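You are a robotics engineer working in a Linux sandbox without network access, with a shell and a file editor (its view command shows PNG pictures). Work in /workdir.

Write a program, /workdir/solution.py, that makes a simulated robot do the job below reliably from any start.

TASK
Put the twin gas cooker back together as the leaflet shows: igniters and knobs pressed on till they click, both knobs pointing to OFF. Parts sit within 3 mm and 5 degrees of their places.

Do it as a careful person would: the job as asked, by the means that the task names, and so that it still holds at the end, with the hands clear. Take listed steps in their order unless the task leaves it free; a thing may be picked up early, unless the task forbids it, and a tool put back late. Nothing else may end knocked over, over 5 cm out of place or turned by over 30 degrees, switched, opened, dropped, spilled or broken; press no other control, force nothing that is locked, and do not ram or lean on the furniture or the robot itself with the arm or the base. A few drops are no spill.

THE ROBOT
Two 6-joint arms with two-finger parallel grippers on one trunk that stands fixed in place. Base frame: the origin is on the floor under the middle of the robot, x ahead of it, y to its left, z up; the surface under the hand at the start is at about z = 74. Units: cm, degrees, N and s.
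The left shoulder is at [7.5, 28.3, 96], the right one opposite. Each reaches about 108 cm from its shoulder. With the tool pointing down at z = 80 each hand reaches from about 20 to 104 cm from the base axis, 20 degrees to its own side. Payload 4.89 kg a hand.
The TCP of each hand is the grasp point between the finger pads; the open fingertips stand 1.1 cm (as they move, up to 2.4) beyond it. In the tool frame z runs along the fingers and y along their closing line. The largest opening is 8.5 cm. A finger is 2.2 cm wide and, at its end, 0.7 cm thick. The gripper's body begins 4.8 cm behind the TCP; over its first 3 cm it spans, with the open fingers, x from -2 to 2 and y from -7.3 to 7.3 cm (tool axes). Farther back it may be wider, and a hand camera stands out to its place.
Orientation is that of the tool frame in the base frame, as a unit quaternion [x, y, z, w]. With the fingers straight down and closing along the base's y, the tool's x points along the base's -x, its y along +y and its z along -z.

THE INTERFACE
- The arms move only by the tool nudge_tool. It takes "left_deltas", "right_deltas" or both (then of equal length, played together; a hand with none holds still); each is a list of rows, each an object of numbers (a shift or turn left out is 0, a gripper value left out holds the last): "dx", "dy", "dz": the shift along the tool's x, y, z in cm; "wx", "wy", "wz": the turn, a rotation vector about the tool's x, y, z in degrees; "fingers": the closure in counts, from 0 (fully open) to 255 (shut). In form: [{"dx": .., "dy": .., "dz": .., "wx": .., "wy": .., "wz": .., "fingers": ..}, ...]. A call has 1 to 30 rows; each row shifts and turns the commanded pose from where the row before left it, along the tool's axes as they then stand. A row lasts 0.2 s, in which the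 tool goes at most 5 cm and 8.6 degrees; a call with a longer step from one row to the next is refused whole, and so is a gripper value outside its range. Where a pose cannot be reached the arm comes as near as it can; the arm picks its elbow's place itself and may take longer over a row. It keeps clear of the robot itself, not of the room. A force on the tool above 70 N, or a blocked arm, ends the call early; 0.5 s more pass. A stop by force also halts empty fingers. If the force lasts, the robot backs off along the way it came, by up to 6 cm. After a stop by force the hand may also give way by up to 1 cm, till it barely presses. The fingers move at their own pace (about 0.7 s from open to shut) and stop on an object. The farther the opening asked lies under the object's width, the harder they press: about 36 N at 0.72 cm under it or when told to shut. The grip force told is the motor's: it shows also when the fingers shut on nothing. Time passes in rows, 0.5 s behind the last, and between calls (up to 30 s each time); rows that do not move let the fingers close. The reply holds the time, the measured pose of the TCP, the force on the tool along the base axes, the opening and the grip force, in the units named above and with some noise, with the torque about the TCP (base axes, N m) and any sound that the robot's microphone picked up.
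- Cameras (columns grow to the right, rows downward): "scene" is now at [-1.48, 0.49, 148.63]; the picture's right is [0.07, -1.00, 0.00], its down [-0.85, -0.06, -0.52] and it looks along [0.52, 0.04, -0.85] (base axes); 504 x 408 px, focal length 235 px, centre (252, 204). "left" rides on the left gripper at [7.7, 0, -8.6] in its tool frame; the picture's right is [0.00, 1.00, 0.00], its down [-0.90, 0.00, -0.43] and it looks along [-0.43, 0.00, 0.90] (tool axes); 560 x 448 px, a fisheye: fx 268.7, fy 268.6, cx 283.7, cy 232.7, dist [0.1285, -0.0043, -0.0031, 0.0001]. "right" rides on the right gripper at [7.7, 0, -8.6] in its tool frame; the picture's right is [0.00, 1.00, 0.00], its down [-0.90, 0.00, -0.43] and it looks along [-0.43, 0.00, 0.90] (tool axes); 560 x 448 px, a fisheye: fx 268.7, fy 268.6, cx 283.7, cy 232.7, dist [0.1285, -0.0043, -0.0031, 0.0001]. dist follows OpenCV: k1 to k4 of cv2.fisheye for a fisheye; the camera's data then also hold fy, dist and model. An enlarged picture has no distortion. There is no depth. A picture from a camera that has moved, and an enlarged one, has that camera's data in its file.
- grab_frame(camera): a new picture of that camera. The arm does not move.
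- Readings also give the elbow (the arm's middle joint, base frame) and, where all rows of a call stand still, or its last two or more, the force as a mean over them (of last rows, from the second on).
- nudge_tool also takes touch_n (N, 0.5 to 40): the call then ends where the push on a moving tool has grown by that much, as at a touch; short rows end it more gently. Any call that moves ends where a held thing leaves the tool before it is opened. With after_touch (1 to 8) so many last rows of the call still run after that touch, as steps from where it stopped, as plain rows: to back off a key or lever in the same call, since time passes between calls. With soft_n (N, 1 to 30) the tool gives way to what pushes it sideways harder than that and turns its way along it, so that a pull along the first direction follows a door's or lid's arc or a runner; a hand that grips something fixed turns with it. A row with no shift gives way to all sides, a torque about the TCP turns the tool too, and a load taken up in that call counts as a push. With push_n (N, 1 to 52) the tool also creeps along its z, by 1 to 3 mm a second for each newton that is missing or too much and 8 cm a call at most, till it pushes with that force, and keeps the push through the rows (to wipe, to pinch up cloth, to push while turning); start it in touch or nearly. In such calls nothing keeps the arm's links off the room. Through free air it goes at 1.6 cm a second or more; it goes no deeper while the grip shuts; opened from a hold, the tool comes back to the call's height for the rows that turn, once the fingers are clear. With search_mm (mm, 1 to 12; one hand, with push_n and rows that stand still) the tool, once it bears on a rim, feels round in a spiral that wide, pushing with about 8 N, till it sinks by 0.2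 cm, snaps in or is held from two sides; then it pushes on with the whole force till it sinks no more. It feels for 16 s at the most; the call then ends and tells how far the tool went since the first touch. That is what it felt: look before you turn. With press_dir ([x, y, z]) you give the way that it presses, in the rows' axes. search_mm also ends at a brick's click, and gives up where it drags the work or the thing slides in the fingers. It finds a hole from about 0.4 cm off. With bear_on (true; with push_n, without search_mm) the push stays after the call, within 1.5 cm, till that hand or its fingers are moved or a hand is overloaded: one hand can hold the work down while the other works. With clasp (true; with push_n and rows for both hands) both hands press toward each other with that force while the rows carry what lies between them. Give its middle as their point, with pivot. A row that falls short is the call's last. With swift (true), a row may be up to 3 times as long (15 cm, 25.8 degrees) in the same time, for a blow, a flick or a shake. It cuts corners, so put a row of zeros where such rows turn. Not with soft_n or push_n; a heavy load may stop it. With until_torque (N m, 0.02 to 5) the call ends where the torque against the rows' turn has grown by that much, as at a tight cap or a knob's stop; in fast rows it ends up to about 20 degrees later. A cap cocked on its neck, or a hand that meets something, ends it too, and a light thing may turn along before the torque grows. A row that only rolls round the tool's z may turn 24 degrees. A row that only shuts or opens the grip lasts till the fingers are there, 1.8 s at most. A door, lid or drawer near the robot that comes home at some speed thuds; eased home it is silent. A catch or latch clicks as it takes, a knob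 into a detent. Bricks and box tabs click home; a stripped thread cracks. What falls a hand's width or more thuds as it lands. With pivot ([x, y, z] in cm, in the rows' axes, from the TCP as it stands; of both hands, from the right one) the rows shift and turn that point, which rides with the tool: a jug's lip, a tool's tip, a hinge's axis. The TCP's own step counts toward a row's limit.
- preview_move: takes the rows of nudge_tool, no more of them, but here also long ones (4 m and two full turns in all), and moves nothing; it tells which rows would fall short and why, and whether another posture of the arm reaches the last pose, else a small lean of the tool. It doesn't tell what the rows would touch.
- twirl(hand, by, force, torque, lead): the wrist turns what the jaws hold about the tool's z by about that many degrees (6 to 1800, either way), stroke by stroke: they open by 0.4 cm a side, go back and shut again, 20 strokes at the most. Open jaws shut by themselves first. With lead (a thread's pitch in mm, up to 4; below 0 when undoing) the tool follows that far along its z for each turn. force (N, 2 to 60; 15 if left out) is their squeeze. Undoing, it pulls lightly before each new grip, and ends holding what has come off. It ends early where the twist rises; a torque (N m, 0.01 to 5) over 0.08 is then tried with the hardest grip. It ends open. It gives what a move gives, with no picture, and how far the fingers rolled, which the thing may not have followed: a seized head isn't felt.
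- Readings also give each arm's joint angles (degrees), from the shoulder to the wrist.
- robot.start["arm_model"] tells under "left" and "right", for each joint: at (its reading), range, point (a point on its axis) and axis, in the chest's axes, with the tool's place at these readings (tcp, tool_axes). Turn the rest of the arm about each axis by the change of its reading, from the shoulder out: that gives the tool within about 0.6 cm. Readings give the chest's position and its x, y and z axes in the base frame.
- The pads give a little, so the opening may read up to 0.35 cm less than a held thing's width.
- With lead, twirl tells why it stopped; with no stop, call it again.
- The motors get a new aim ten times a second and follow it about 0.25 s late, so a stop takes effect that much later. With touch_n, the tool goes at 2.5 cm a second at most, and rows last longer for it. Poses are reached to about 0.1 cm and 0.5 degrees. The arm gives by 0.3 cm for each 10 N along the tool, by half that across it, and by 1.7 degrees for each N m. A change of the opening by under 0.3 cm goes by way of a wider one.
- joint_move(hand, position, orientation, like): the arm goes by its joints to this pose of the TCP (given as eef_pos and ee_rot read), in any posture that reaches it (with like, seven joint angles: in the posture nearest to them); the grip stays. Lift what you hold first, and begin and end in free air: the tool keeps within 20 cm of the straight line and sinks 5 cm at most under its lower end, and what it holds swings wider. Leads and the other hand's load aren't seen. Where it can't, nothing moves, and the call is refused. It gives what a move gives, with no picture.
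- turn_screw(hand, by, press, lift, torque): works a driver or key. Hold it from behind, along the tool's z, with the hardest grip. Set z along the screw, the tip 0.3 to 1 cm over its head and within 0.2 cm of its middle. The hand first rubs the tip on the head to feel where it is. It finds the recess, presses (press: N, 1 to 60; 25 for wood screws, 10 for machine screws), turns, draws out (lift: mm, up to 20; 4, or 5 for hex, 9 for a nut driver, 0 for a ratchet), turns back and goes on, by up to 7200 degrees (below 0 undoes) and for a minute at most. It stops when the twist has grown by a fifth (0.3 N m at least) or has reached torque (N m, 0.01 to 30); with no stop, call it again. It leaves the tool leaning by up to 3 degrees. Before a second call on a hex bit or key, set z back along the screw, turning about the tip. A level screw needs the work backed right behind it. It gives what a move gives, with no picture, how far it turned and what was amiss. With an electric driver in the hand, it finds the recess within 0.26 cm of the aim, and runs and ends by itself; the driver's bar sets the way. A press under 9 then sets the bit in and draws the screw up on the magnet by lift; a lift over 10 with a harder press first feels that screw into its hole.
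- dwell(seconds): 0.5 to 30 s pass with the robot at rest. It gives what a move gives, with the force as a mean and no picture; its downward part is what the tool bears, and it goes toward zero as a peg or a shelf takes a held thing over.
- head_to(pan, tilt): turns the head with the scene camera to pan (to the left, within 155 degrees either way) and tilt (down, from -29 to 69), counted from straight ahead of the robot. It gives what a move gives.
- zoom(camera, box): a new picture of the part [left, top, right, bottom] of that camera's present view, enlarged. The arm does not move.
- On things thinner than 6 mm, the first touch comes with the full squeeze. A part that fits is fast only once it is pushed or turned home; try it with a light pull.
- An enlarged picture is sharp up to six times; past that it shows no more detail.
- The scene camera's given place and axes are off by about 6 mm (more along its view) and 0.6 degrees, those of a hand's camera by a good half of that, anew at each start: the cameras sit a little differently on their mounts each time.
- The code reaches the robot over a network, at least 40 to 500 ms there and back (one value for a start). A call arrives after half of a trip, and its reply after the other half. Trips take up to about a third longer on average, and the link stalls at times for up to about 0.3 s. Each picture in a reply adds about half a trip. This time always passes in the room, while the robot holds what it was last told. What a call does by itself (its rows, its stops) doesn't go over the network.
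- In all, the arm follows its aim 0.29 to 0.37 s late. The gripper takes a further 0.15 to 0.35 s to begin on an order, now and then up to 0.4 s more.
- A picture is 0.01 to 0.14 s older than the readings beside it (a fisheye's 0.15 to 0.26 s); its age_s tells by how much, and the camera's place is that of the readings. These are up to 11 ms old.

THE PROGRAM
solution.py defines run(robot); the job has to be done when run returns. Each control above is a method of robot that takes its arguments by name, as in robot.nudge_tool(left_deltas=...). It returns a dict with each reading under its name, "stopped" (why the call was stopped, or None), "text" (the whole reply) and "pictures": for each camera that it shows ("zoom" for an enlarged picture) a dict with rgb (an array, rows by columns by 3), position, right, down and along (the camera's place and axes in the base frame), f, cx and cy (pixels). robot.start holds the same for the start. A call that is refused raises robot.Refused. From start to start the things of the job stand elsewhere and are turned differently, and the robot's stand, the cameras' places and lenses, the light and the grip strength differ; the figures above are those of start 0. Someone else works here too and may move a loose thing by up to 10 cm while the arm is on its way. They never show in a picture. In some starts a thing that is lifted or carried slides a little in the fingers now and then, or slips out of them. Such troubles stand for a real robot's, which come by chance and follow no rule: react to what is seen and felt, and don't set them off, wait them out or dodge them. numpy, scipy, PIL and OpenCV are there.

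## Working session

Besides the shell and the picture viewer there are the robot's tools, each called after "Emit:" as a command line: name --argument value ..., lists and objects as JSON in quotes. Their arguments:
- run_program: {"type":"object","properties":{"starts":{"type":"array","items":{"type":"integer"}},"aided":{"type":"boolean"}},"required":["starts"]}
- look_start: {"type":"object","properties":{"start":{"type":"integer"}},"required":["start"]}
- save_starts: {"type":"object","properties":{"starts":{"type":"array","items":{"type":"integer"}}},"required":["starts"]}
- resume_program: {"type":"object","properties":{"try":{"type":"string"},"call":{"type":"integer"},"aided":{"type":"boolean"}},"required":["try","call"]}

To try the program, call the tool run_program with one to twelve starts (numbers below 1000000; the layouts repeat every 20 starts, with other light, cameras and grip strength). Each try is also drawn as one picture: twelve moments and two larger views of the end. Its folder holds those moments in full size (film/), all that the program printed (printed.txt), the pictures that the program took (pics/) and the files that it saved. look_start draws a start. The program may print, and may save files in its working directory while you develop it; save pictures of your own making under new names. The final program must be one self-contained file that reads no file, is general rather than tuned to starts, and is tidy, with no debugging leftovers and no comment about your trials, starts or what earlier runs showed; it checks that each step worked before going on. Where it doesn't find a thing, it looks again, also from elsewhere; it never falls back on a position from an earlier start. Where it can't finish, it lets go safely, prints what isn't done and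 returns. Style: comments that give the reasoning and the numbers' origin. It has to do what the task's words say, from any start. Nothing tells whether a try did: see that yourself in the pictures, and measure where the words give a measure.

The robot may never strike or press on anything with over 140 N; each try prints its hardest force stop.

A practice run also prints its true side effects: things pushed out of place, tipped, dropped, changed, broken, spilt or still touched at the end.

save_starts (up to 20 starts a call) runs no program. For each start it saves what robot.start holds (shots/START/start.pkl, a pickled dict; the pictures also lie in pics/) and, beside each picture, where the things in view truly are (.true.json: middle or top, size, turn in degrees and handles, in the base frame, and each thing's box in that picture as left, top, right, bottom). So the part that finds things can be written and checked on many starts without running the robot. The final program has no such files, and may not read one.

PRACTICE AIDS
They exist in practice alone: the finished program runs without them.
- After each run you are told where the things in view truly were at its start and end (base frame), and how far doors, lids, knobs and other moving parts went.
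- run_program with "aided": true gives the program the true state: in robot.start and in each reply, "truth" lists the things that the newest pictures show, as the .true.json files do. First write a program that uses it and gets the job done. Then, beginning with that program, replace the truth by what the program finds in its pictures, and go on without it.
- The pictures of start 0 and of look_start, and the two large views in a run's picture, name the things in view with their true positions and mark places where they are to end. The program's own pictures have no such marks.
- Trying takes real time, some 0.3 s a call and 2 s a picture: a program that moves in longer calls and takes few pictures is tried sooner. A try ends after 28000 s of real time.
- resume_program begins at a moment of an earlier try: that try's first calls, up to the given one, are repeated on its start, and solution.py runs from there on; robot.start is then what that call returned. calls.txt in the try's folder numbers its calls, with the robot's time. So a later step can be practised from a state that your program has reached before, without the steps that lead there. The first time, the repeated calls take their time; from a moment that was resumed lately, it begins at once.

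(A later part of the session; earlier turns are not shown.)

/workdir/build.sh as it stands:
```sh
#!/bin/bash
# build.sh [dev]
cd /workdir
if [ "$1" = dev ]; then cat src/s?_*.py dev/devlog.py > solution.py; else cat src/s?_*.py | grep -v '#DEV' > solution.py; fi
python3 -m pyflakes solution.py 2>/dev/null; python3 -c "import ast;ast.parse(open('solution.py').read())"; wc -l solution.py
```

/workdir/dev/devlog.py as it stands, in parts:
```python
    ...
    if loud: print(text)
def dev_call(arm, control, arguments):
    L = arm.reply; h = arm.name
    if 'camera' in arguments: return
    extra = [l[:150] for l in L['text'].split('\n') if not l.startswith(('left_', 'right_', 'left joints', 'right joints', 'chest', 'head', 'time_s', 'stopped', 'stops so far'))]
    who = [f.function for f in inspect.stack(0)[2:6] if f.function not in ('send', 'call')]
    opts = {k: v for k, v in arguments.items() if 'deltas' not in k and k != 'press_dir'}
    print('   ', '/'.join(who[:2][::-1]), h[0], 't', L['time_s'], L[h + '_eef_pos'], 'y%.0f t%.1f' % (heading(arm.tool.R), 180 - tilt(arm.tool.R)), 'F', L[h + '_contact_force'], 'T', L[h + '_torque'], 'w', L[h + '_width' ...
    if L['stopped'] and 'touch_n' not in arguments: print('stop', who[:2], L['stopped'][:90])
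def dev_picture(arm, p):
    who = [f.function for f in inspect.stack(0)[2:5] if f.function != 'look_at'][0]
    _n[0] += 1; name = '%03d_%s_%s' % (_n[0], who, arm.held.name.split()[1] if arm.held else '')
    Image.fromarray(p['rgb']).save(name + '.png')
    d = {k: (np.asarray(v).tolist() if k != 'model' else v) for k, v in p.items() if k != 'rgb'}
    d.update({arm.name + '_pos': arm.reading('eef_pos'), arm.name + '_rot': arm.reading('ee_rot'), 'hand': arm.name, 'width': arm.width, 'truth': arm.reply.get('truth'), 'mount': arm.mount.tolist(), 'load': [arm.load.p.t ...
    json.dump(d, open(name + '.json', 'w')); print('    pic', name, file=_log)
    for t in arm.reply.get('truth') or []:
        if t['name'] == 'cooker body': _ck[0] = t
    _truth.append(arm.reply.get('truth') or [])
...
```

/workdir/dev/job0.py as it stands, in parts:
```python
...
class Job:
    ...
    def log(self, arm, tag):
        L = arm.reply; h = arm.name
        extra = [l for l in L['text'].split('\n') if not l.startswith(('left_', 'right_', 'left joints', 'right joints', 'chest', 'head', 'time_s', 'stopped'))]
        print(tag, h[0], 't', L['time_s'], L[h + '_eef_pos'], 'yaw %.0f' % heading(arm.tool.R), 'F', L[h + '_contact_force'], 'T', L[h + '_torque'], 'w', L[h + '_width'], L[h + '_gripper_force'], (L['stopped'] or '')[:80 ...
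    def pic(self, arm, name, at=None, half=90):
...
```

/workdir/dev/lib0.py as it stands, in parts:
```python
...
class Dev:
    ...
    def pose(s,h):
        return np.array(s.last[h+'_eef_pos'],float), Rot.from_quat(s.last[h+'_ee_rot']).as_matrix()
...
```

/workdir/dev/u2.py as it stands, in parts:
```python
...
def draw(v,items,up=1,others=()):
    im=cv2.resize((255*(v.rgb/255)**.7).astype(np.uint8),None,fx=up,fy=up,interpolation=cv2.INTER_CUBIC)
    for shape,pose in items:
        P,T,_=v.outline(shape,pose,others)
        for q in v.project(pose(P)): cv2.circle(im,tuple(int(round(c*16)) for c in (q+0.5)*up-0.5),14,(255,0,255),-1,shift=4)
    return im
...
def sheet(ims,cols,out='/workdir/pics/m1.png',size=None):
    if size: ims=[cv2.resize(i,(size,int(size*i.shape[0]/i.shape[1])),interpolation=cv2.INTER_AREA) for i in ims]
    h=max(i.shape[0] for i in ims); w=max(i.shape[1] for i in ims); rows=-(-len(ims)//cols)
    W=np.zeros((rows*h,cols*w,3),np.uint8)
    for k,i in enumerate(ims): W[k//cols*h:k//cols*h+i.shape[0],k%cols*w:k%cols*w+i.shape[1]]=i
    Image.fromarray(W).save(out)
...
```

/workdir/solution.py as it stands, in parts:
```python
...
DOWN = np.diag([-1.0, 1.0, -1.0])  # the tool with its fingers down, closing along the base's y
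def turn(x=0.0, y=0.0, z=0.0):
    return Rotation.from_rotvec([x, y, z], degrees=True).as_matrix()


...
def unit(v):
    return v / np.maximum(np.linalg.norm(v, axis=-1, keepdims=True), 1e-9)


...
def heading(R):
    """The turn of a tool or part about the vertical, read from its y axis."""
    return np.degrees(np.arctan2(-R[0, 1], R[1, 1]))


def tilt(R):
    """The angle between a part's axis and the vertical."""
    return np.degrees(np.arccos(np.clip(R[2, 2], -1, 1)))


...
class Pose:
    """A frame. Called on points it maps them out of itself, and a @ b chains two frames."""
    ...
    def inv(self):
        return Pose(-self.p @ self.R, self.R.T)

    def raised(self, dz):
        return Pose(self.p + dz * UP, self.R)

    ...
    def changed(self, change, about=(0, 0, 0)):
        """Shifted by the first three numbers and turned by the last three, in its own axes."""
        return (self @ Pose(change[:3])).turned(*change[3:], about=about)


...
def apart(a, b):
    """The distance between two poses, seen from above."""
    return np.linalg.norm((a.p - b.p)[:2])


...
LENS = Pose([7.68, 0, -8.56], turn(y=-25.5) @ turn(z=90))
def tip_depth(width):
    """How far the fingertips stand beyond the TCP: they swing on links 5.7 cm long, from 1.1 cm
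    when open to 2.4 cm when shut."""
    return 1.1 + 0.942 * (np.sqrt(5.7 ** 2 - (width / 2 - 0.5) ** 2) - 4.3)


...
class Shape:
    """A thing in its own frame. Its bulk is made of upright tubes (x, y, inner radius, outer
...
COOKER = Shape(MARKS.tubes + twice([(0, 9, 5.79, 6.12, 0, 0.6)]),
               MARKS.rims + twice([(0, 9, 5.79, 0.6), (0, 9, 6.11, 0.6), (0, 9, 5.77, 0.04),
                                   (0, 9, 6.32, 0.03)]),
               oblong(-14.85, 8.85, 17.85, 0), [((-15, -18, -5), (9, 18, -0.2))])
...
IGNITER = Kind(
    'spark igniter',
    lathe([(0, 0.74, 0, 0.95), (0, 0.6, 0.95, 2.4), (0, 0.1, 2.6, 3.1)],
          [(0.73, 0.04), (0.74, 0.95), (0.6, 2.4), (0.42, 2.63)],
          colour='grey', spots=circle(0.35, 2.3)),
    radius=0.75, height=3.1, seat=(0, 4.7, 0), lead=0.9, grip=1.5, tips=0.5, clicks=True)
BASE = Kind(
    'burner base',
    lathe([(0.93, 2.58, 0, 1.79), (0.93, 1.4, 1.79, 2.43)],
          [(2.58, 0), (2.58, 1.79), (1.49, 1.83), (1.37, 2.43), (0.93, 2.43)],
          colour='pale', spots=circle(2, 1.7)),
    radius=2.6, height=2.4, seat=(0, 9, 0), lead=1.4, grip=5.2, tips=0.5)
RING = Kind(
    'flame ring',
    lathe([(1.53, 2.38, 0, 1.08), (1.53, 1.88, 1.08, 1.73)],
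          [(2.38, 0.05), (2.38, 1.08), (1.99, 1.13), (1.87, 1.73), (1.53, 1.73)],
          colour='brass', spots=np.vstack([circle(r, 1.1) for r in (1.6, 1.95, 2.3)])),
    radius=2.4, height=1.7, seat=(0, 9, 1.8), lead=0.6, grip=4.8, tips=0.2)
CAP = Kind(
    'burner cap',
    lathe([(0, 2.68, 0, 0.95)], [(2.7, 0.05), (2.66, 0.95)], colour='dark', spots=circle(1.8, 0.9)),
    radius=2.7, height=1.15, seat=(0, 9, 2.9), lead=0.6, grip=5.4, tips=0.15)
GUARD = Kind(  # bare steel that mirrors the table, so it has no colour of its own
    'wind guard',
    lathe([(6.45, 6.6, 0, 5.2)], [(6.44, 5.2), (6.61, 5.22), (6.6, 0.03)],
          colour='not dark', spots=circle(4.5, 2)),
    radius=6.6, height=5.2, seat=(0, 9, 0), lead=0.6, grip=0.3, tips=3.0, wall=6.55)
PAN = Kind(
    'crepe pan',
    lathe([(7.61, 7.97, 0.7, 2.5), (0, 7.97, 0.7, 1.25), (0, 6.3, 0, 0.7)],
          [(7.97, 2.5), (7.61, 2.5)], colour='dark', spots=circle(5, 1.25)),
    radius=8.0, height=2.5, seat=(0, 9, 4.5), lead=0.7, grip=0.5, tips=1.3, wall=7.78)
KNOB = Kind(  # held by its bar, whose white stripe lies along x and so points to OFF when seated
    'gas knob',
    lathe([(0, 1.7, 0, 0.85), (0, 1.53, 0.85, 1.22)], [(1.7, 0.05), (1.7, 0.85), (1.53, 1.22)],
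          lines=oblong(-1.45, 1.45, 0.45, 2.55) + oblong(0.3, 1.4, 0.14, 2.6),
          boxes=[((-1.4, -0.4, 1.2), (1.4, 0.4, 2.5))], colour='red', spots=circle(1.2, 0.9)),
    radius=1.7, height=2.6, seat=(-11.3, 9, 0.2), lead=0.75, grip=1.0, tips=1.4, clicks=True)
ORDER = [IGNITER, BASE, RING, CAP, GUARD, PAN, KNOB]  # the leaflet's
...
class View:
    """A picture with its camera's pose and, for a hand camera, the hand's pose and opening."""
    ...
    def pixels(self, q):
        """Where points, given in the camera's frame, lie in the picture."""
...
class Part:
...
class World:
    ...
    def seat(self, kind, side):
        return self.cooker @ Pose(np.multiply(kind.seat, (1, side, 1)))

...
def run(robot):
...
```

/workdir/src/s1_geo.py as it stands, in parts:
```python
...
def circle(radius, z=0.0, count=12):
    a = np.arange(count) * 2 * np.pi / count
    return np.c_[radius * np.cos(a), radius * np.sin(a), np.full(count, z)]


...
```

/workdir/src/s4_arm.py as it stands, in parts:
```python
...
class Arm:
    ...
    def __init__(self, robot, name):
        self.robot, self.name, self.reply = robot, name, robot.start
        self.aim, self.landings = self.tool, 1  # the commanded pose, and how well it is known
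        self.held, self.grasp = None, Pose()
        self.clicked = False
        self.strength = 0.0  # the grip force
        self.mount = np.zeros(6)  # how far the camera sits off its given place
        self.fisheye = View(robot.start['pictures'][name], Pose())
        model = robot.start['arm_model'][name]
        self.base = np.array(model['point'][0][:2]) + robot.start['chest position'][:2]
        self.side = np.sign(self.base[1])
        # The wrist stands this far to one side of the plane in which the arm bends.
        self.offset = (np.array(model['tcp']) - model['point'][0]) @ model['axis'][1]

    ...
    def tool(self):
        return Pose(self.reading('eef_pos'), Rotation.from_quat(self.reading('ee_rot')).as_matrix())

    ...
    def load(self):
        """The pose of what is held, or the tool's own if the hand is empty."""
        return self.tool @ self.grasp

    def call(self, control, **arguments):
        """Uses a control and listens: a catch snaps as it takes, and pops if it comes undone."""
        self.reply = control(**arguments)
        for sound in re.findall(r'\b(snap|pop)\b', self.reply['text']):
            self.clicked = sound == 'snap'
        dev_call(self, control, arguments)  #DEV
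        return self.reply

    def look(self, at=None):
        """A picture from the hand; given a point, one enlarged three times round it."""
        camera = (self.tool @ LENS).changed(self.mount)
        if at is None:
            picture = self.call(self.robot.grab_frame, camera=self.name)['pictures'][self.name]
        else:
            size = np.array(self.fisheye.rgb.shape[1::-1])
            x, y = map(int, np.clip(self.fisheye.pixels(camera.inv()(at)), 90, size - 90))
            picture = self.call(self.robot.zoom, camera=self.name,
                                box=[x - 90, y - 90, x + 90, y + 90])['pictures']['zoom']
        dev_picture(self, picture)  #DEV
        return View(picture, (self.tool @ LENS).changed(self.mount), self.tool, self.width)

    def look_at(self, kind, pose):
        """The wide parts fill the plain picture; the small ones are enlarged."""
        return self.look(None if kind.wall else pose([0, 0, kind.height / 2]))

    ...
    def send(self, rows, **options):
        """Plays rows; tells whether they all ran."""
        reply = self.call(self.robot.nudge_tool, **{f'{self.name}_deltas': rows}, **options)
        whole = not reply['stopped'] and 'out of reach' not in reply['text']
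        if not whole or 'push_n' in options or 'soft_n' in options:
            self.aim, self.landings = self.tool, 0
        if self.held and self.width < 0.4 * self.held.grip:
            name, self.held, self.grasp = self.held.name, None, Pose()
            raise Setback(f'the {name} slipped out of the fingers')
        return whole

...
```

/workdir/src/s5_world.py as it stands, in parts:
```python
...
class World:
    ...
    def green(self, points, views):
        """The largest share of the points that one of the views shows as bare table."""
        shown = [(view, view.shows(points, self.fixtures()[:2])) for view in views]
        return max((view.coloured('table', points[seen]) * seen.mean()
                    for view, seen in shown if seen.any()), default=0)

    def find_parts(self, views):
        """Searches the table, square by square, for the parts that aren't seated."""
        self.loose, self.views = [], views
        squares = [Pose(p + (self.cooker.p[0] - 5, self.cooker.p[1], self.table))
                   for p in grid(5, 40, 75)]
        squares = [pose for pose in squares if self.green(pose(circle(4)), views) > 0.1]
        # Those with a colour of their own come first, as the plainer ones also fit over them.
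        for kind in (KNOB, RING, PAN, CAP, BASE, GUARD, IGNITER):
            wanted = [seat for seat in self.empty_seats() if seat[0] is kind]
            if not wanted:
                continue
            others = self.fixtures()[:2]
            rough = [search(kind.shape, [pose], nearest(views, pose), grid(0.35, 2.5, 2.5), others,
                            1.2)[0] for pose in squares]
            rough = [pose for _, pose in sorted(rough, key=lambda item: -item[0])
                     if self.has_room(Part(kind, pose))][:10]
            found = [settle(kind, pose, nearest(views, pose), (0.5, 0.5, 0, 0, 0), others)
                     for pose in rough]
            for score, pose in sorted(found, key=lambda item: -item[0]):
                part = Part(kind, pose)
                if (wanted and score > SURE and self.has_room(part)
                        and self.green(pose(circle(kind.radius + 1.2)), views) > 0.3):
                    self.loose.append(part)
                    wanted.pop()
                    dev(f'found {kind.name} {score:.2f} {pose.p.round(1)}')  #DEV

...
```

Emit:
run_program --starts '[301,306]' --aided true

```text
start 301: the program crashed; ended at 15 s after 6 calls; force stops 0; side effects: none; picture: runs/014_start301/film.png
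truly, at the start (base frame, cm): cooker body middle [50.7, 11.4, 77.2], turned -93.0 degrees; burner base middle [36.2, 37.2, 75.2], turned 73.0 degrees; flame ring middle [48.5, 38.4, 74.8], turned -153.0 degrees; burner cap middle [63.2, 38.8, 74.6], turned 123.0 degrees; wind guard middle [38.4, 56.4, 76.6], turned -47.0 degrees; crepe pan middle [58.4, 52.9, 75.2], turned -84.0 degrees; burner base middle [63.9, -17.7, 75.2], turned -116.0 degrees; flame ring middle [54.6, -18.3, 74.8], turned 100.0 degrees; burner cap middle [45.4, -12.8, 74.6], turned 43.0 degrees; wind guard middle [66.1, -31.3, 76.6], turned -8.0 degrees; crepe pan middle [38.7, -36.7, 75.2], turned 5.0 degrees; spark igniter middle [38.3, -19.2, 75.5], turned 58.0 degrees; gas knob middle [31.8, -6.0, 75.3], turned -1.0 degrees; spark igniter middle [30.9, 23.4, 75.5], turned 27.0 degrees; gas knob middle [32.6, 3.8, 75.3], turned 10.0 degrees; leaflet middle [77.9, 10.0, 87.3], turned -90.0 degrees
truly, at the end (base frame, cm): cooker body middle [50.7, 11.4, 77.2], turned -93.0 degrees; burner base middle [36.2, 37.2, 75.2], turned 73.0 degrees; flame ring middle [48.5, 38.4, 74.8], turned -153.0 degrees; burner cap middle [63.2, 38.8, 74.6], turned 123.0 degrees; wind guard middle [38.4, 56.4, 76.6], turned -47.0 degrees; crepe pan middle [58.4, 52.9, 75.2], turned -84.0 degrees; burner base middle [63.9, -17.7, 75.2], turned -116.0 degrees; flame ring middle [54.6, -18.3, 74.8], turned 100.0 degrees; burner cap middle [45.4, -12.8, 74.6], turned 43.0 degrees; wind guard middle [66.1, -31.3, 76.6], turned -8.0 degrees; crepe pan middle [38.7, -36.7, 75.2], turned 5.0 degrees; spark igniter middle [38.3, -19.2, 75.5], turned 58.0 degrees; gas knob middle [31.8, -6.0, 75.3], turned -1.0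 degrees; spark igniter middle [30.9, 23.4, 75.5], turned 27.0 degrees; gas knob middle [32.6, 3.8, 75.3], turned 10.0 degrees; leaflet middle [77.9, 10.0, 87.3], turned -90.0 degrees
grip [18.4, 24.1]
Traceback (most recent call last):
  File "solution.py", line 1199, in run
    job.assemble()
    ~~~~~~~~~~~~^^
  File "solution.py", line 1172, in assemble
    self.calibrate()
    ~~~~~~~~~~~~~~^^
  File "solution.py", line 873, in calibrate
    views = self.views_from(arm, poses)
  File "solution.py", line 861, in views_from
    views.append(arm.look())
                 ~~~~~~~~^^
  File "solution.py", line 542, in look
    dev_picture(self, picture)  #DEV
    ~~~~~~~~~~~^^^^^^^^^^^^^^^
  File "solution.py", line 1234, in dev_picture
    d.update({arm.name + '_pos': arm.reading('eef_pos'), arm.name + '_rot': arm.reading('ee_rot'), 'hand': arm.name, 'width': arm.width, 'truth': arm.reply.get('truth'), 'mount': arm.mount.tolist(), 'load': [arm.load.p.tolist(), arm.load.R.tolist()]})
                                 ~~~~~~~~~~~^^^^^^^^^^^
  File "solution.py", line 509, in reading
    return self.reply[f'{self.name}_{key}']
           ~~~~~~~~~~^^^^^^^^^^^^^^^^^^^^^^
KeyError: 'left_eef_pos'

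start 306: the program crashed; ended at 14 s after 6 calls; force stops 0; side effects: none; picture: runs/014_start306/film.png
truly, at the start (base frame, cm): cooker body middle [57.5, 0.8, 77.2], turned -92.0 degrees; burner base middle [49.1, 28.9, 75.2], turned 158.0 degrees; flame ring middle [57.9, 26.6, 74.8], turned -36.0 degrees; burner cap middle [38.1, 31.8, 74.6], turned 136.0 degrees; wind guard middle [44.2, 45.5, 76.6], turned -5.0 degrees; crepe pan middle [62.3, 42.7, 75.2], turned -85.0 degrees; burner base middle [37.7, -25.1, 75.2], turned -47.0 degrees; flame ring middle [66.6, -26.6, 74.8], turned 119.0 degrees; burner cap middle [48.7, -24.3, 74.6], turned 88.0 degrees; wind guard middle [70.4, -43.9, 76.6], turned -89.0 degrees; crepe pan middle [44.9, -45.1, 75.2], turned -164.0 degrees; spark igniter middle [40.5, 4.0, 75.5], turned -5.0 degrees; gas knob middle [36.6, -1.8, 75.3], turned -15.0 degrees; spark igniter middle [41.1, -15.7, 75.5], turned -23.0 degrees; gas knob middle [35.1, -17.1, 75.3], turned -164.0 degrees; leaflet middle [82.9, 0.0, 87.3], turned -90.0 degrees
truly, at the end (base frame, cm): cooker body middle [57.5, 0.8, 77.2], turned -92.0 degrees; burner base middle [49.1, 28.9, 75.2], turned 158.0 degrees; flame ring middle [57.9, 26.6, 74.8], turned -36.0 degrees; burner cap middle [38.1, 31.8, 74.6], turned 136.0 degrees; wind guard middle [44.2, 45.5, 76.6], turned -5.0 degrees; crepe pan middle [62.3, 42.7, 75.2], turned -85.0 degrees; burner base middle [37.7, -25.1, 75.2], turned -47.0 degrees; flame ring middle [66.6, -26.6, 74.8], turned 119.0 degrees; burner cap middle [48.7, -24.3, 74.6], turned 88.0 degrees; wind guard middle [70.4, -43.9, 76.6], turned -89.0 degrees; crepe pan middle [44.9, -45.1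, 75.2], turned -164.0 degrees; spark igniter middle [40.5, 4.0, 75.5], turned -5.0 degrees; gas knob middle [36.6, -1.8, 75.3], turned -15.0 degrees; spark igniter middle [41.1, -15.7, 75.5], turned -23.0 degrees; gas knob middle [35.1, -17.1, 75.3], turned -164.0 degrees; leaflet middle [82.9, 0.0, 87.3], turned -90.0 degrees
grip [20.6, 20.0]
Traceback (most recent call last):
  File "solution.py", line 1199, in run
    job.assemble()
    ~~~~~~~~~~~~^^
  File "solution.py", line 1172, in assemble
    self.calibrate()
    ~~~~~~~~~~~~~~^^
  File "solution.py", line 873, in calibrate
    views = self.views_from(arm, poses)
  File "solution.py", line 861, in views_from
    views.append(arm.look())
                 ~~~~~~~~^^
  File "solution.py", line 542, in look
    dev_picture(self, picture)  #DEV
    ~~~~~~~~~~~^^^^^^^^^^^^^^^
  File "solution.py", line 1234, in dev_picture
    d.update({arm.name + '_pos': arm.reading('eef_pos'), arm.name + '_rot': arm.reading('ee_rot'), 'hand': arm.name, 'width': arm.width, 'truth': arm.reply.get('truth'), 'mount': arm.mount.tolist(), 'load': [arm.load.p.tolist(), arm.load.R.tolist()]})
                                 ~~~~~~~~~~~^^^^^^^^^^^
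  File "solution.py", line 509, in reading
    return self.reply[f'{self.name}_{key}']
           ~~~~~~~~~~^^^^^^^^^^^^^^^^^^^^^^
KeyError: 'left_eef_pos'
```

```bash
cd /workdir; python3 - <<'E'
p='/workdir/src/s4_arm.py'; s=open(p).read()
old=s[s.index("    def call(self, control"):s.index("    def look_at(")]
new='''    def call(self, control, **arguments):
        """Uses a control and listens: a catch snaps as it takes, and pops if it comes undone."""
        reply = control(**arguments)
        for sound in re.findall(r'\\b(snap|pop)\\b', reply['text']):
            self.clicked = sound == 'snap'
        return reply

    def look(self, at=None):
        """A picture from the hand; given a point, one enlarged three times round it."""
        camera = (self.tool @ LENS).changed(self.mount)
        if at is None:
            reply = self.call(self.robot.grab_frame, camera=self.name)
        else:
            size = np.array(self.fisheye.rgb.shape[1::-1])
            x, y = map(int, np.clip(self.fisheye.pixels(camera.inv()(at)), 90, size - 90))
            box = [x - 90, y - 90, x + 90, y + 90]
            reply = self.call(self.robot.zoom, camera=self.name, box=box)
        picture = reply['pictures'][self.name if at is None else 'zoom']
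        dev_picture(self, picture, reply)  #DEV
        return View(picture, camera, self.tool, self.width)

'''
s=s.replace(old,new)
s=s.replace('''        reply = self.call(self.robot.nudge_tool, **{f'{self.name}_deltas': rows}, **options)
        whole = not reply['stopped'] and 'out of reach' not in reply['text']
''','''        self.reply = self.call(self.robot.nudge_tool, **{f'{self.name}_deltas': rows}, **options)
        dev_call(self, options)  #DEV
        whole = not self.reply['stopped'] and 'out of reach' not in self.reply['text']
''')
open(p,'w').write(s)
p='/workdir/dev/devlog.py'; s=open(p).read()
s=s.replace("def dev_call(arm, control, arguments):","def dev_call(arm, arguments):").replace("    if 'camera' in arguments: return\n","")
s=s.replace("def dev_picture(arm, p):\n","def dev_picture(arm, p, reply):\n    if 'truth' in reply: arm.reply['truth'] = reply['truth']\n")
open(p,'w').write(s)
E
cat > dev/mock.py <<'E'
"""Kinematic mock for flow tests: python3 mock.py layout [event ...]"""
import sys,os,pickle,json,glob,time
os.makedirs('/tmp/mock',exist_ok=True); os.chdir('/tmp/mock')
exec(compile(open('/workdir/solution.py').read(),'solution.py','exec'))
layout=int(sys.argv[1]); events=sys.argv[2:]
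st=pickle.load(open(f'/workdir/shots/{layout}/start.pkl','rb'))
T={(t['name'],*t['centre']):t for f in glob.glob(f'/workdir/shots/{layout}/pics/*.true.json') for t in json.load(open(f))['things']}.values()
b=[t for t in T if t['name']=='cooker body'][0]; R=turn(z=b['yaw']+90); CK=[Pose(np.array([*b['centre'][:2],79])+R@(2,0,0),R)]
PARTS=[Part(k,Pose([*t['centre'][:2],74],turn(z=t['yaw']+90))) for t in T for k in ORDER if k.name==t['name']]
COL={IGNITER:(200,195,190),BASE:(170,165,160),RING:(150,115,40),CAP:(32,30,29),GUARD:(110,125,105),PAN:(36,34,33),KNOB:(150,25,25)}
rng=np.random.default_rng(1)
def render(cam,f,c,size,dist=None):
    u,v=np.meshgrid(np.arange(size[0])+.5-c[0],np.arange(size[1])+.5-c[1]); u=u/f[0]; v=v/f[1]
    if dist is None: d=np.dstack([u,v,np.ones_like(u)])
    else:
        r=np.hypot(u,v)+1e-9; A=np.linspace(0,1.5,300); a=np.interp(r,A*np.polyval([*dist[::-1],1],A*A),A); d=np.dstack([np.sin(a)*u/r,np.sin(a)*v/r,np.cos(a)])
    D=unit(d.reshape(-1,3))@cam.R.T; depth=np.full(len(D),1e3); rgb=np.full((len(D),3),90.)
    t=(74-cam.p[2])/D[:,2]; P=cam.p+t[:,None]*D; m=(t>0)&(P[:,0]>15)&(P[:,0]<105)&(abs(P[:,1])<80); depth[m]=t[m]; rgb[m]=(60,110,70)
    def thing(shape,pose,col,rad,extra=()):
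        to=pose.p-cam.p; idx=np.flatnonzero(D@unit(to)>np.cos(np.arcsin(min(rad/np.linalg.norm(to),1)))) if rad<np.linalg.norm(to) else np.arange(len(D))
        e=pose.inv()(cam.p); d=D[idx]@pose.R+1e-12
        def put(t,m,shade,col=col):
            m=m&(t>0)&(t<depth[idx]); depth[idx[m]]=t[m]; rgb[idx[m]]=np.multiply(col,shade)
        for k,(box,cl) in enumerate([(b,col) for b in shape.boxes]+list(extra)):
            ends=(np.array(box)[:,None]-e)/d; en=ends.min(0); t=en.max(1); ok=t<ends.max(0).min(1)
            for ax in range(3): put(t,ok&(en.argmax(1)==ax),(.5,.65,1.0 if shape is COOKER else 1.3)[ax],cl)
        for k,(x,y,ri,ro,lo,hi) in enumerate(shape.tubes):
            ex=e[:2]-(x,y); a=(d[:,:2]**2).sum(1); bb=d[:,:2]@ex
            for z,sh in ((hi,1.25 if shape is COOKER else 1-.2*k),(lo,.8)):
                t=(z-e[2])/d[:,2]; r=np.linalg.norm(ex+t[:,None]*d[:,:2],axis=1); put(t,(r>=ri)&(r<=ro),sh)
            for r,s in ((ro,-1),(ri,1)):
                q=bb*bb-a*(ex@ex-r*r); t=(-bb+s*np.sqrt(np.maximum(q,0)))/a; z=e[2]+t*d[:,2]; put(t,(q>0)&(z>lo)&(z<hi)&(r>0),.55)
    thing(COOKER,CK[0],(150,145,140),30,[(((-14.85,-17.85,-1),(8.85,17.85,0)),(120,116,112))]+[])
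    thing(Shape([(-11.3,y,0,.7,0,.1) for y in (9,-9)]),CK[0],(30,30,30),30)
    for p in PARTS: thing(p.kind.shape,p.pose,COL[p.kind],p.kind.radius+p.kind.height,[(((.3,-.14,2.4),(1.4,.14,2.6)),(190,190,190))] if p.kind is KNOB else [])
    im=cv2.GaussianBlur(rgb.reshape(size[1],size[0],3),(0,0),.7)
    return np.clip(im+rng.normal(0,1.2,im.shape),0,255).astype(np.uint8)
def fire(name):
    if name in events: events.remove(name); print('   [event]',name); return True
class Robot:
    class Refused(Exception): pass
    def __init__(s):
        s.t=0; s.calls=0; s.tool={h:Pose(st[h+'_eef_pos'],DOWN) for h in ('left','right')}; s.w={h:8.5 for h in s.tool}; s.held={h:None for h in s.tool}; s.g={h:0 for h in s.tool}; s.snapped=set()
        s.start=dict(st); p=dict(st['pictures']['scene']); p['rgb']=render(Pose(p['position']+(.5,.5,0),np.array([p['right'],p['down'],p['along']]).T),(p['f'],)*2,(p['cx'],p['cy']),(504,408)); s.start['pictures']={**st['pictures'],'scene':p}
    def truth(s):
        return [dict(name='cooker body',centre=CK[0]([-2,0,-1.8]).tolist(),yaw=heading(CK[0].R)-90)]+[dict(name=p.kind.name,centre=p.pose([0,0,p.kind.height/2]).tolist(),yaw=heading(p.pose.R)-90,tilt=tilt(p.pose.R),foot_top_z=[round(float(p.pose.p[2]),1)]) for p in PARTS]
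    def head_to(s,**k): pass
    def preview_move(s,**k):
        return {'text':'ok'}
    def floor(s,p):
        q=CK[0].inv()(p.pose.p)
        if -15<q[0]<9 and abs(q[1])<18:
            off=min(np.hypot(*(q-np.multiply(p.kind.seat,(1,a,1)))[:2]) for a in (1,-1))
            return 79+p.kind.seat[2]+(0 if off<.3 and 'jam'+p.kind.name.split()[1] not in events else .8)
        return 74
    def nudge_tool(s,**k):
        h='left' if 'left_deltas' in k else 'right'; rows=k[h+'_deltas']; assert 0<len(rows)<=30; stopped=None; text=''; s.calls+=1
        for r in rows:
            d=np.array([r.get(a,0) for a in ('dx','dy','dz','wx','wy','wz')]); assert np.linalg.norm(d[:3])<=5 and np.linalg.norm(d[3:])<=8.6,d
            s.tool[h]=s.tool[h].changed(d); s.t+=.2
            if 'fingers' in r:
                w=(255-r['fingers'])/30
                if w>.1:
                    s.w[h]=w; s.g[h]=0
                    if s.held[h]: p=s.held[h][0]; p.pose.p[2]=s.floor(p) if tilt(p.pose.R)<20 else p.pose.p[2]
                    s.held[h]=None
                else:
                    s.w[h]=0; s.g[h]=22
                    for p in PARTS:
                        q=p.pose.inv()(s.tool[h]([0,0,tip_depth(p.kind.grip)-.3]))
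                        if abs(np.hypot(*q[:2])-p.kind.wall)<.9 and -.3<q[2]<p.kind.height: s.held[h]=(p,s.tool[h].inv()@p.pose); s.w[h]=p.kind.grip; s.snapped.discard(p)
            if s.held[h]:
                p,g=s.held[h]; z0=p.pose.p[2]; p.pose=s.tool[h]@g; n=p.kind.name.split()[1]
                if 'touch_n' in k and p.pose.p[2]<s.floor(p) and tilt(p.pose.R)<8:
                    dz=s.floor(p)-p.pose.p[2]; s.tool[h]=s.tool[h].raised(dz); p.pose=p.pose.raised(dz); stopped='touch'
                    if s.floor(p)>79.5+p.kind.seat[2]: fire('jam'+n)
                    break
                if p.pose.p[2]>76.5 and np.linalg.norm(d[:2])>1:
                    for ev,R,z in (('slip',np.eye(3),0),('lying',turn(z=40)@turn(x=90),p.kind.radius),('flip',turn(x=180),p.kind.height)):
                        if fire(ev+n): p.pose=Pose([*p.pose.p[:2]+(1,1),74+z],R); s.held[h]=None; s.w[h]=0; stopped='the held thing left the tool'; break
                    if stopped: break
                    if fire('cooker'+n):
                        new=Pose(CK[0].p+(-1,2,0),CK[0].R@turn(z=4))
                        for o in PARTS:
                            if o is not p and o.pose.p[2]>78: o.pose=new@CK[0].inv()@o.pose
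                        CK[0]=new
            else:
                for p in PARTS:
                    if apart(p.pose,s.tool[h])<p.kind.wall+1 and s.tool[h].p[2]<86 and fire('move'+p.kind.name.split()[1]): p.pose=Pose(p.pose.p+(-4,-3,0),p.pose.R)
        if 'push_n' in k and s.held[h]:
            p=s.held[h][0]
            if p.kind.clicks and p.pose.p[2]<79.1+p.kind.seat[2] and p not in s.snapped: text='heard: snap'; s.snapped.add(p)
        out={'stopped':stopped,'text':text,'time_s':round(s.t,1),'truth':s.truth()}
        for h,t in s.tool.items(): out.update({h+'_eef_pos':t.p.round(2).tolist(),h+'_ee_rot':Rotation.from_matrix(t.R).as_quat().tolist(),h+'_width':s.w[h],h+'_gripper_force':s.g[h],h+'_contact_force':[0,0,0],h+'_torque':[0,0,0]})
        return out
    def cam(s,h): return (s.tool[h]@LENS).changed(np.array([.1,-.2,.2,.2,-.2,.1]))
    def grab_frame(s,camera):
        p=dict(s.start['pictures'][camera])
        if camera!='scene': p['rgb']=render(s.cam(camera),(p['f'],p['fy']),(p['cx'],p['cy']),(560,448),p['dist'])
        return {'text':'','pictures':{camera:p},'truth':s.truth()}
    def zoom(s,camera,box):
        p=st['pictures'][camera]; c=(np.array(box[:2])+box[2:])/2-(p['cx'],p['cy']); r=np.linalg.norm(c)/p['f']+1e-9; c=c/r*np.tan(r/(1+.12*r*r)); k=2.4; c=224-k*c
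        q=dict(f=k*p['f'],cx=c[0],cy=c[1]); q['rgb']=render(s.cam(camera),(q['f'],)*2,c,(448,448))
        return {'text':'','pictures':{'zoom':q},'truth':s.truth()}
t0=time.time(); rb=Robot(); run(rb)
print('calls',rb.calls,'sim',round(rb.t),'real',round(time.time()-t0),'left events',events)
for p in PARTS:
    q=CK[0].inv()@p.pose; e=min(np.linalg.norm(q.p-np.multiply(p.kind.seat,(1,a,1))) for a in (1,-1))
    if e>.2 or (p.kind.clicks and p not in rb.snapped): print('WRONG',p.kind.name,q.p,tilt(q.R))
E
./build.sh dev; cd dev; timeout 560 python3 mock.py 0
```

```text
1255 solution.py
grip [22, 22]
cal left n=7 0.92 mount [ 0.1  -0.21  0.21  0.17 -0.2   0.11] err [-0. -0. -0.] -0.0
cal right n=7 0.92 mount [ 0.09 -0.21  0.21  0.18 -0.18  0.08] err [-0.  0. -0.] 0.0
MISSING 2 of 14
MISSING 1 of 14
MISSING 1 of 14
Looking again: no crepe pan is to be seen.
MISSING 1 of 3
MISSING 1 of 3
MISSING 1 of 3
Looking again: no crepe pan is to be seen.
MISSING 1 of 3
MISSING 1 of 3
MISSING 1 of 3
Looking again: no crepe pan is to be seen.
MISSING 1 of 3
MISSING 1 of 3
MISSING 1 of 3
Looking again: no crepe pan is to be seen.
MISSING 1 of 3
MISSING 1 of 3
MISSING 1 of 3
Looking again: no crepe pan is to be seen.
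MISSING 1 of 3
MISSING 1 of 3
MISSING 1 of 3
Looking again: no crepe pan is to be seen.
MISSING 1 of 3
MISSING 1 of 3
MISSING 1 of 3
Looking again: no crepe pan is to be seen.
MISSING 1 of 3
MISSING 1 of 3
MISSING 1 of 3
Not done: the left crepe pan, the right gas knob, the left gas knob.
calls 305 sim 693 real 346 left events []
WRONG crepe pan [-19.9 -46.3  -5. ] 0.0
WRONG gas knob [-13.3  23.5  -5. ] 0.0
WRONG gas knob [-23.1 -10.3  -5. ] 0.0
```

```bash
cd /workdir/dev; grep -v "^    " /tmp/mock/log.txt | head -70; cat > t21.py <<'E'
from u2 import *
ims=[draw(load(f),[]) for f in sorted(glob.glob('/tmp/mock/*views_from*.png'))[14:20]]
sheet(ims,3,size=420)
E
python3 t21.py
```

```text
grip [22, 22]
cal left n=7 0.92 mount [ 0.1  -0.21  0.21  0.17 -0.2   0.11] err [-0. -0. -0.] -0.0
cal right n=7 0.92 mount [ 0.09 -0.21  0.21  0.18 -0.18  0.08] err [-0.  0. -0.] 0.0
cooker 0.88 -> 0.89 shift 0.02
found gas knob 0.90 [31.3 -4.4 74. ]
found gas knob 0.86 [41.1 29.4 74. ]
found flame ring 0.94 [ 45.3 -24.6  74. ]
found flame ring 0.93 [53.2 32.3 74. ]
found burner cap 0.97 [66.2 31.9 74. ]
found burner cap 0.96 [ 32.1 -18.7  74. ]
found burner base 0.95 [34. 34. 74.]
found burner base 0.94 [ 56.2 -25.1  74. ]
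found wind guard 0.94 [35.4 50.5 74. ]
found wind guard 0.94 [ 60.1 -40.2  74. ]
found spark igniter 0.83 [32.2 23.8 74. ]
found spark igniter 0.78 [ 45.3 -14.4  74. ]
MISSING 2 of 14
found gas knob 0.89 [31.3 -4.4 74. ]
found gas knob 0.87 [41.1 29.4 74. ]
found flame ring 0.95 [ 45.3 -24.6  74. ]
found flame ring 0.93 [53.2 32.3 74. ]
found crepe pan 0.92 [56.9 52.7 74. ]
found burner cap 0.97 [ 32.1 -18.7  74. ]
found burner cap 0.97 [66.2 31.9 74. ]
found burner base 0.96 [34. 34. 74.]
found burner base 0.94 [ 56.2 -25.1  74. ]
found wind guard 0.94 [ 60.  -40.3  74. ]
found wind guard 0.94 [35.4 50.5 74. ]
found spark igniter 0.83 [32.2 23.8 74. ]
found spark igniter 0.78 [ 45.3 -14.4  74. ]
MISSING 1 of 14
found gas knob 0.89 [31.3 -4.4 74. ]
found gas knob 0.87 [41.1 29.4 74. ]
found flame ring 0.96 [ 45.3 -24.6  74. ]
found flame ring 0.95 [53.2 32.3 74. ]
found crepe pan 0.93 [56.9 52.7 74. ]
found burner cap 0.97 [ 32.1 -18.7  74. ]
found burner cap 0.95 [66.2 31.9 74. ]
found burner base 0.96 [34. 34. 74.]
found burner base 0.96 [ 56.2 -25.1  74. ]
found wind guard 0.95 [ 60.1 -40.3  74. ]
found wind guard 0.94 [35.4 50.5 74. ]
found spark igniter 0.83 [32.2 23.8 74. ]
found spark igniter 0.78 [ 45.3 -14.4  74. ]
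MISSING 1 of 14
== spark igniter -1 left yaws -90 0 lean 0
close spark igniter 0.75 moved 0.04 err [-0. -0. -0.] tilt 0.0/0 z [74.0]
grasp spark igniter 0.69 change [-0.01  0.   -0.01] [-0.   0.2  0. ] err [-0.01 -0.01 -0.01] tilt 0.2/0 z [82.9]
cooker 0.94 -> 0.94 shift 0.01
touch gap -0.01
pressed gap -0.01 clicked True
released spark igniter 0.74 err [ 0.   -0.   -0.01] tilt 0.4/0 z [79.0]
end [-0.01 -0.   -0.01] 0.4 0.0 clicked True
== spark igniter 1 left yaws -15 0 lean 0
close spark igniter 0.83 moved 0.01 err [-0.01 -0.   -0.  ] tilt 0.0/0 z [74.0]
grasp spark igniter 0.65 change [-0.01  0.01  0.  ] [0.  0.2 0. ] err [-0.01 -0.    0.01] tilt 0.2/0 z [82.9]
cooker 0.91 -> 0.91 shift 0.01
touch gap 0.00
pressed gap 0.00 clicked True
released spark igniter 0.74 err [-0.01  0.   -0.  ] tilt 0.3/0 z [79.0]
end [-0.  0. -0.] 0.3 0.0 clicked True
== burner base -1 right yaws -0 45 lean 0
close burner base 0.98 moved 0.02 err [ 0.   -0.01 -0.  ] tilt 0.0/0 z [74.0]
grasp burner base 0.92 change [ 0.  0. -0.] [ 0. -0.  0.] err [ 0.01 -0.01 -0.  ] tilt 0.0/0 z [83.4]
cooker 0.90 -> 0.90 shift 0.01
touch gap -0.00
pressed gap -0.00 clicked False
released burner base 0.95 err [ 0.01 -0.    0.  ] tilt 0.1/0 z [79.0]
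end [0. 0. 0.] 0.1 45.0 clicked False
== burner base 1 left yaws 15 -45 lean 0
```

View /workdir/pics/m1.png

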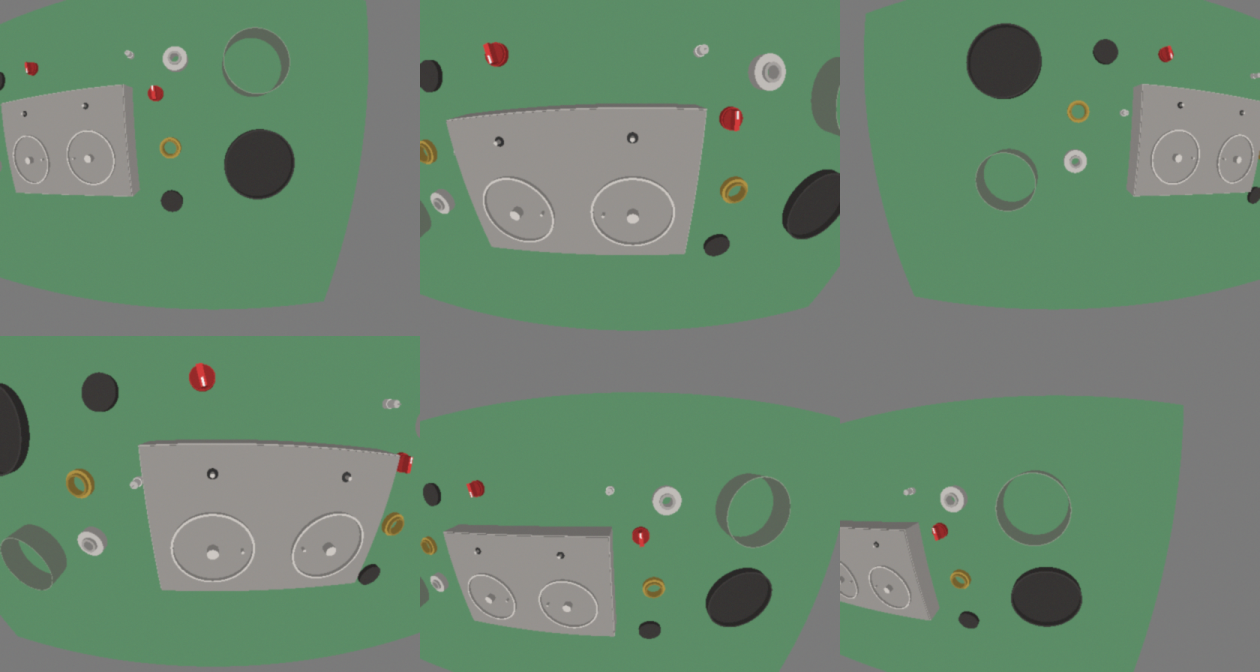

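```bash
cd /workdir; python3 - <<'E'
p='/workdir/src/s5_world.py'; s=open(p).read()
s=s.replace("self.green(pose(circle(4)), views) > 0.1]","self.green(pose(circle(10)), views) > 0.2]")
open(p,'w').write(s)
E
./build.sh dev; cd dev; (timeout 560 python3 mock.py 0 > /tmp/m0.txt 2>&1; cat /tmp/m0.txt)
```

```text
1255 solution.py
grip [22, 22]
cal left n=7 0.92 mount [ 0.1  -0.21  0.21  0.17 -0.2   0.11] err [-0. -0. -0.] -0.0
cal right n=7 0.92 mount [ 0.09 -0.21  0.21  0.18 -0.18  0.08] err [-0.  0. -0.] 0.0
COOKER MOVED 0.26
The cooker is together.
calls 217 sim 370 real 105 left events []
```

```bash
grep -B8 -A6 "COOKER MOVED" /tmp/mock/log.txt | cut -c1-200
```

```text
    grip/move r t 319.2 [31.31, -4.4, 77.81] y13 t0.0 F [0, 0, 0] T [0, 0, 0] w 2.6 {'touch_n': 5}  ['']
    grip/set_fingers r t 319.4 [31.31, -4.4, 77.81] y13 t0.0 F [0, 0, 0] T [0, 0, 0] w 1.0   ['']
    lift/move r t 320.4 [31.31, -4.4, 79.81] y13 t0.0 F [0, 0, 0] T [0, 0, 0] w 1.0   ['']
    travel/move r t 322.4 [43.1, -3.1, 86.76] y0 t0.0 F [0, 0, 0] T [0, 0, 0] w 1.0   ['']
    pic 074_study_grasp_knob
grasp gas knob 0.91 change [-0.02  0.    0.  ] [0.  0.4 0.1] err [-0.01 -0.01  0.01] tilt 0.4/0 yaw -0 z [82.9]
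    pic 075_install_knob
cooker 0.72 -> 0.81 shift 0.26
COOKER MOVED 0.26
    lower/move r t 323.0 [42.89, -3.14, 84.16] y-1 t0.4 F [0, 0, 0] T [0, 0, 0] w 1.0   ['']
    lower/move r t 324.2 [42.89, -3.14, 83.01] y-1 t0.4 F [0, 0, 0] T [0, 0, 0] w 1.0 {'touch_n': 3} touch ['']
touch gap 0.00
    push_home/press r t 325.0 [42.89, -3.14, 83.01] y-1 t0.4 F [0, 0, 0] T [0, 0, 0] w 1.0 {'push_n': 12, 'soft_n': 2}  ['heard: snap']
pressed gap 0.00 clicked True
    install/release r t 325.6 [42.89, -3.14, 83.01] y-1 t0.4 F [0, 0, 0] T [0, 0, 0] w 1.0 {'soft_n': 1}  ['']
```

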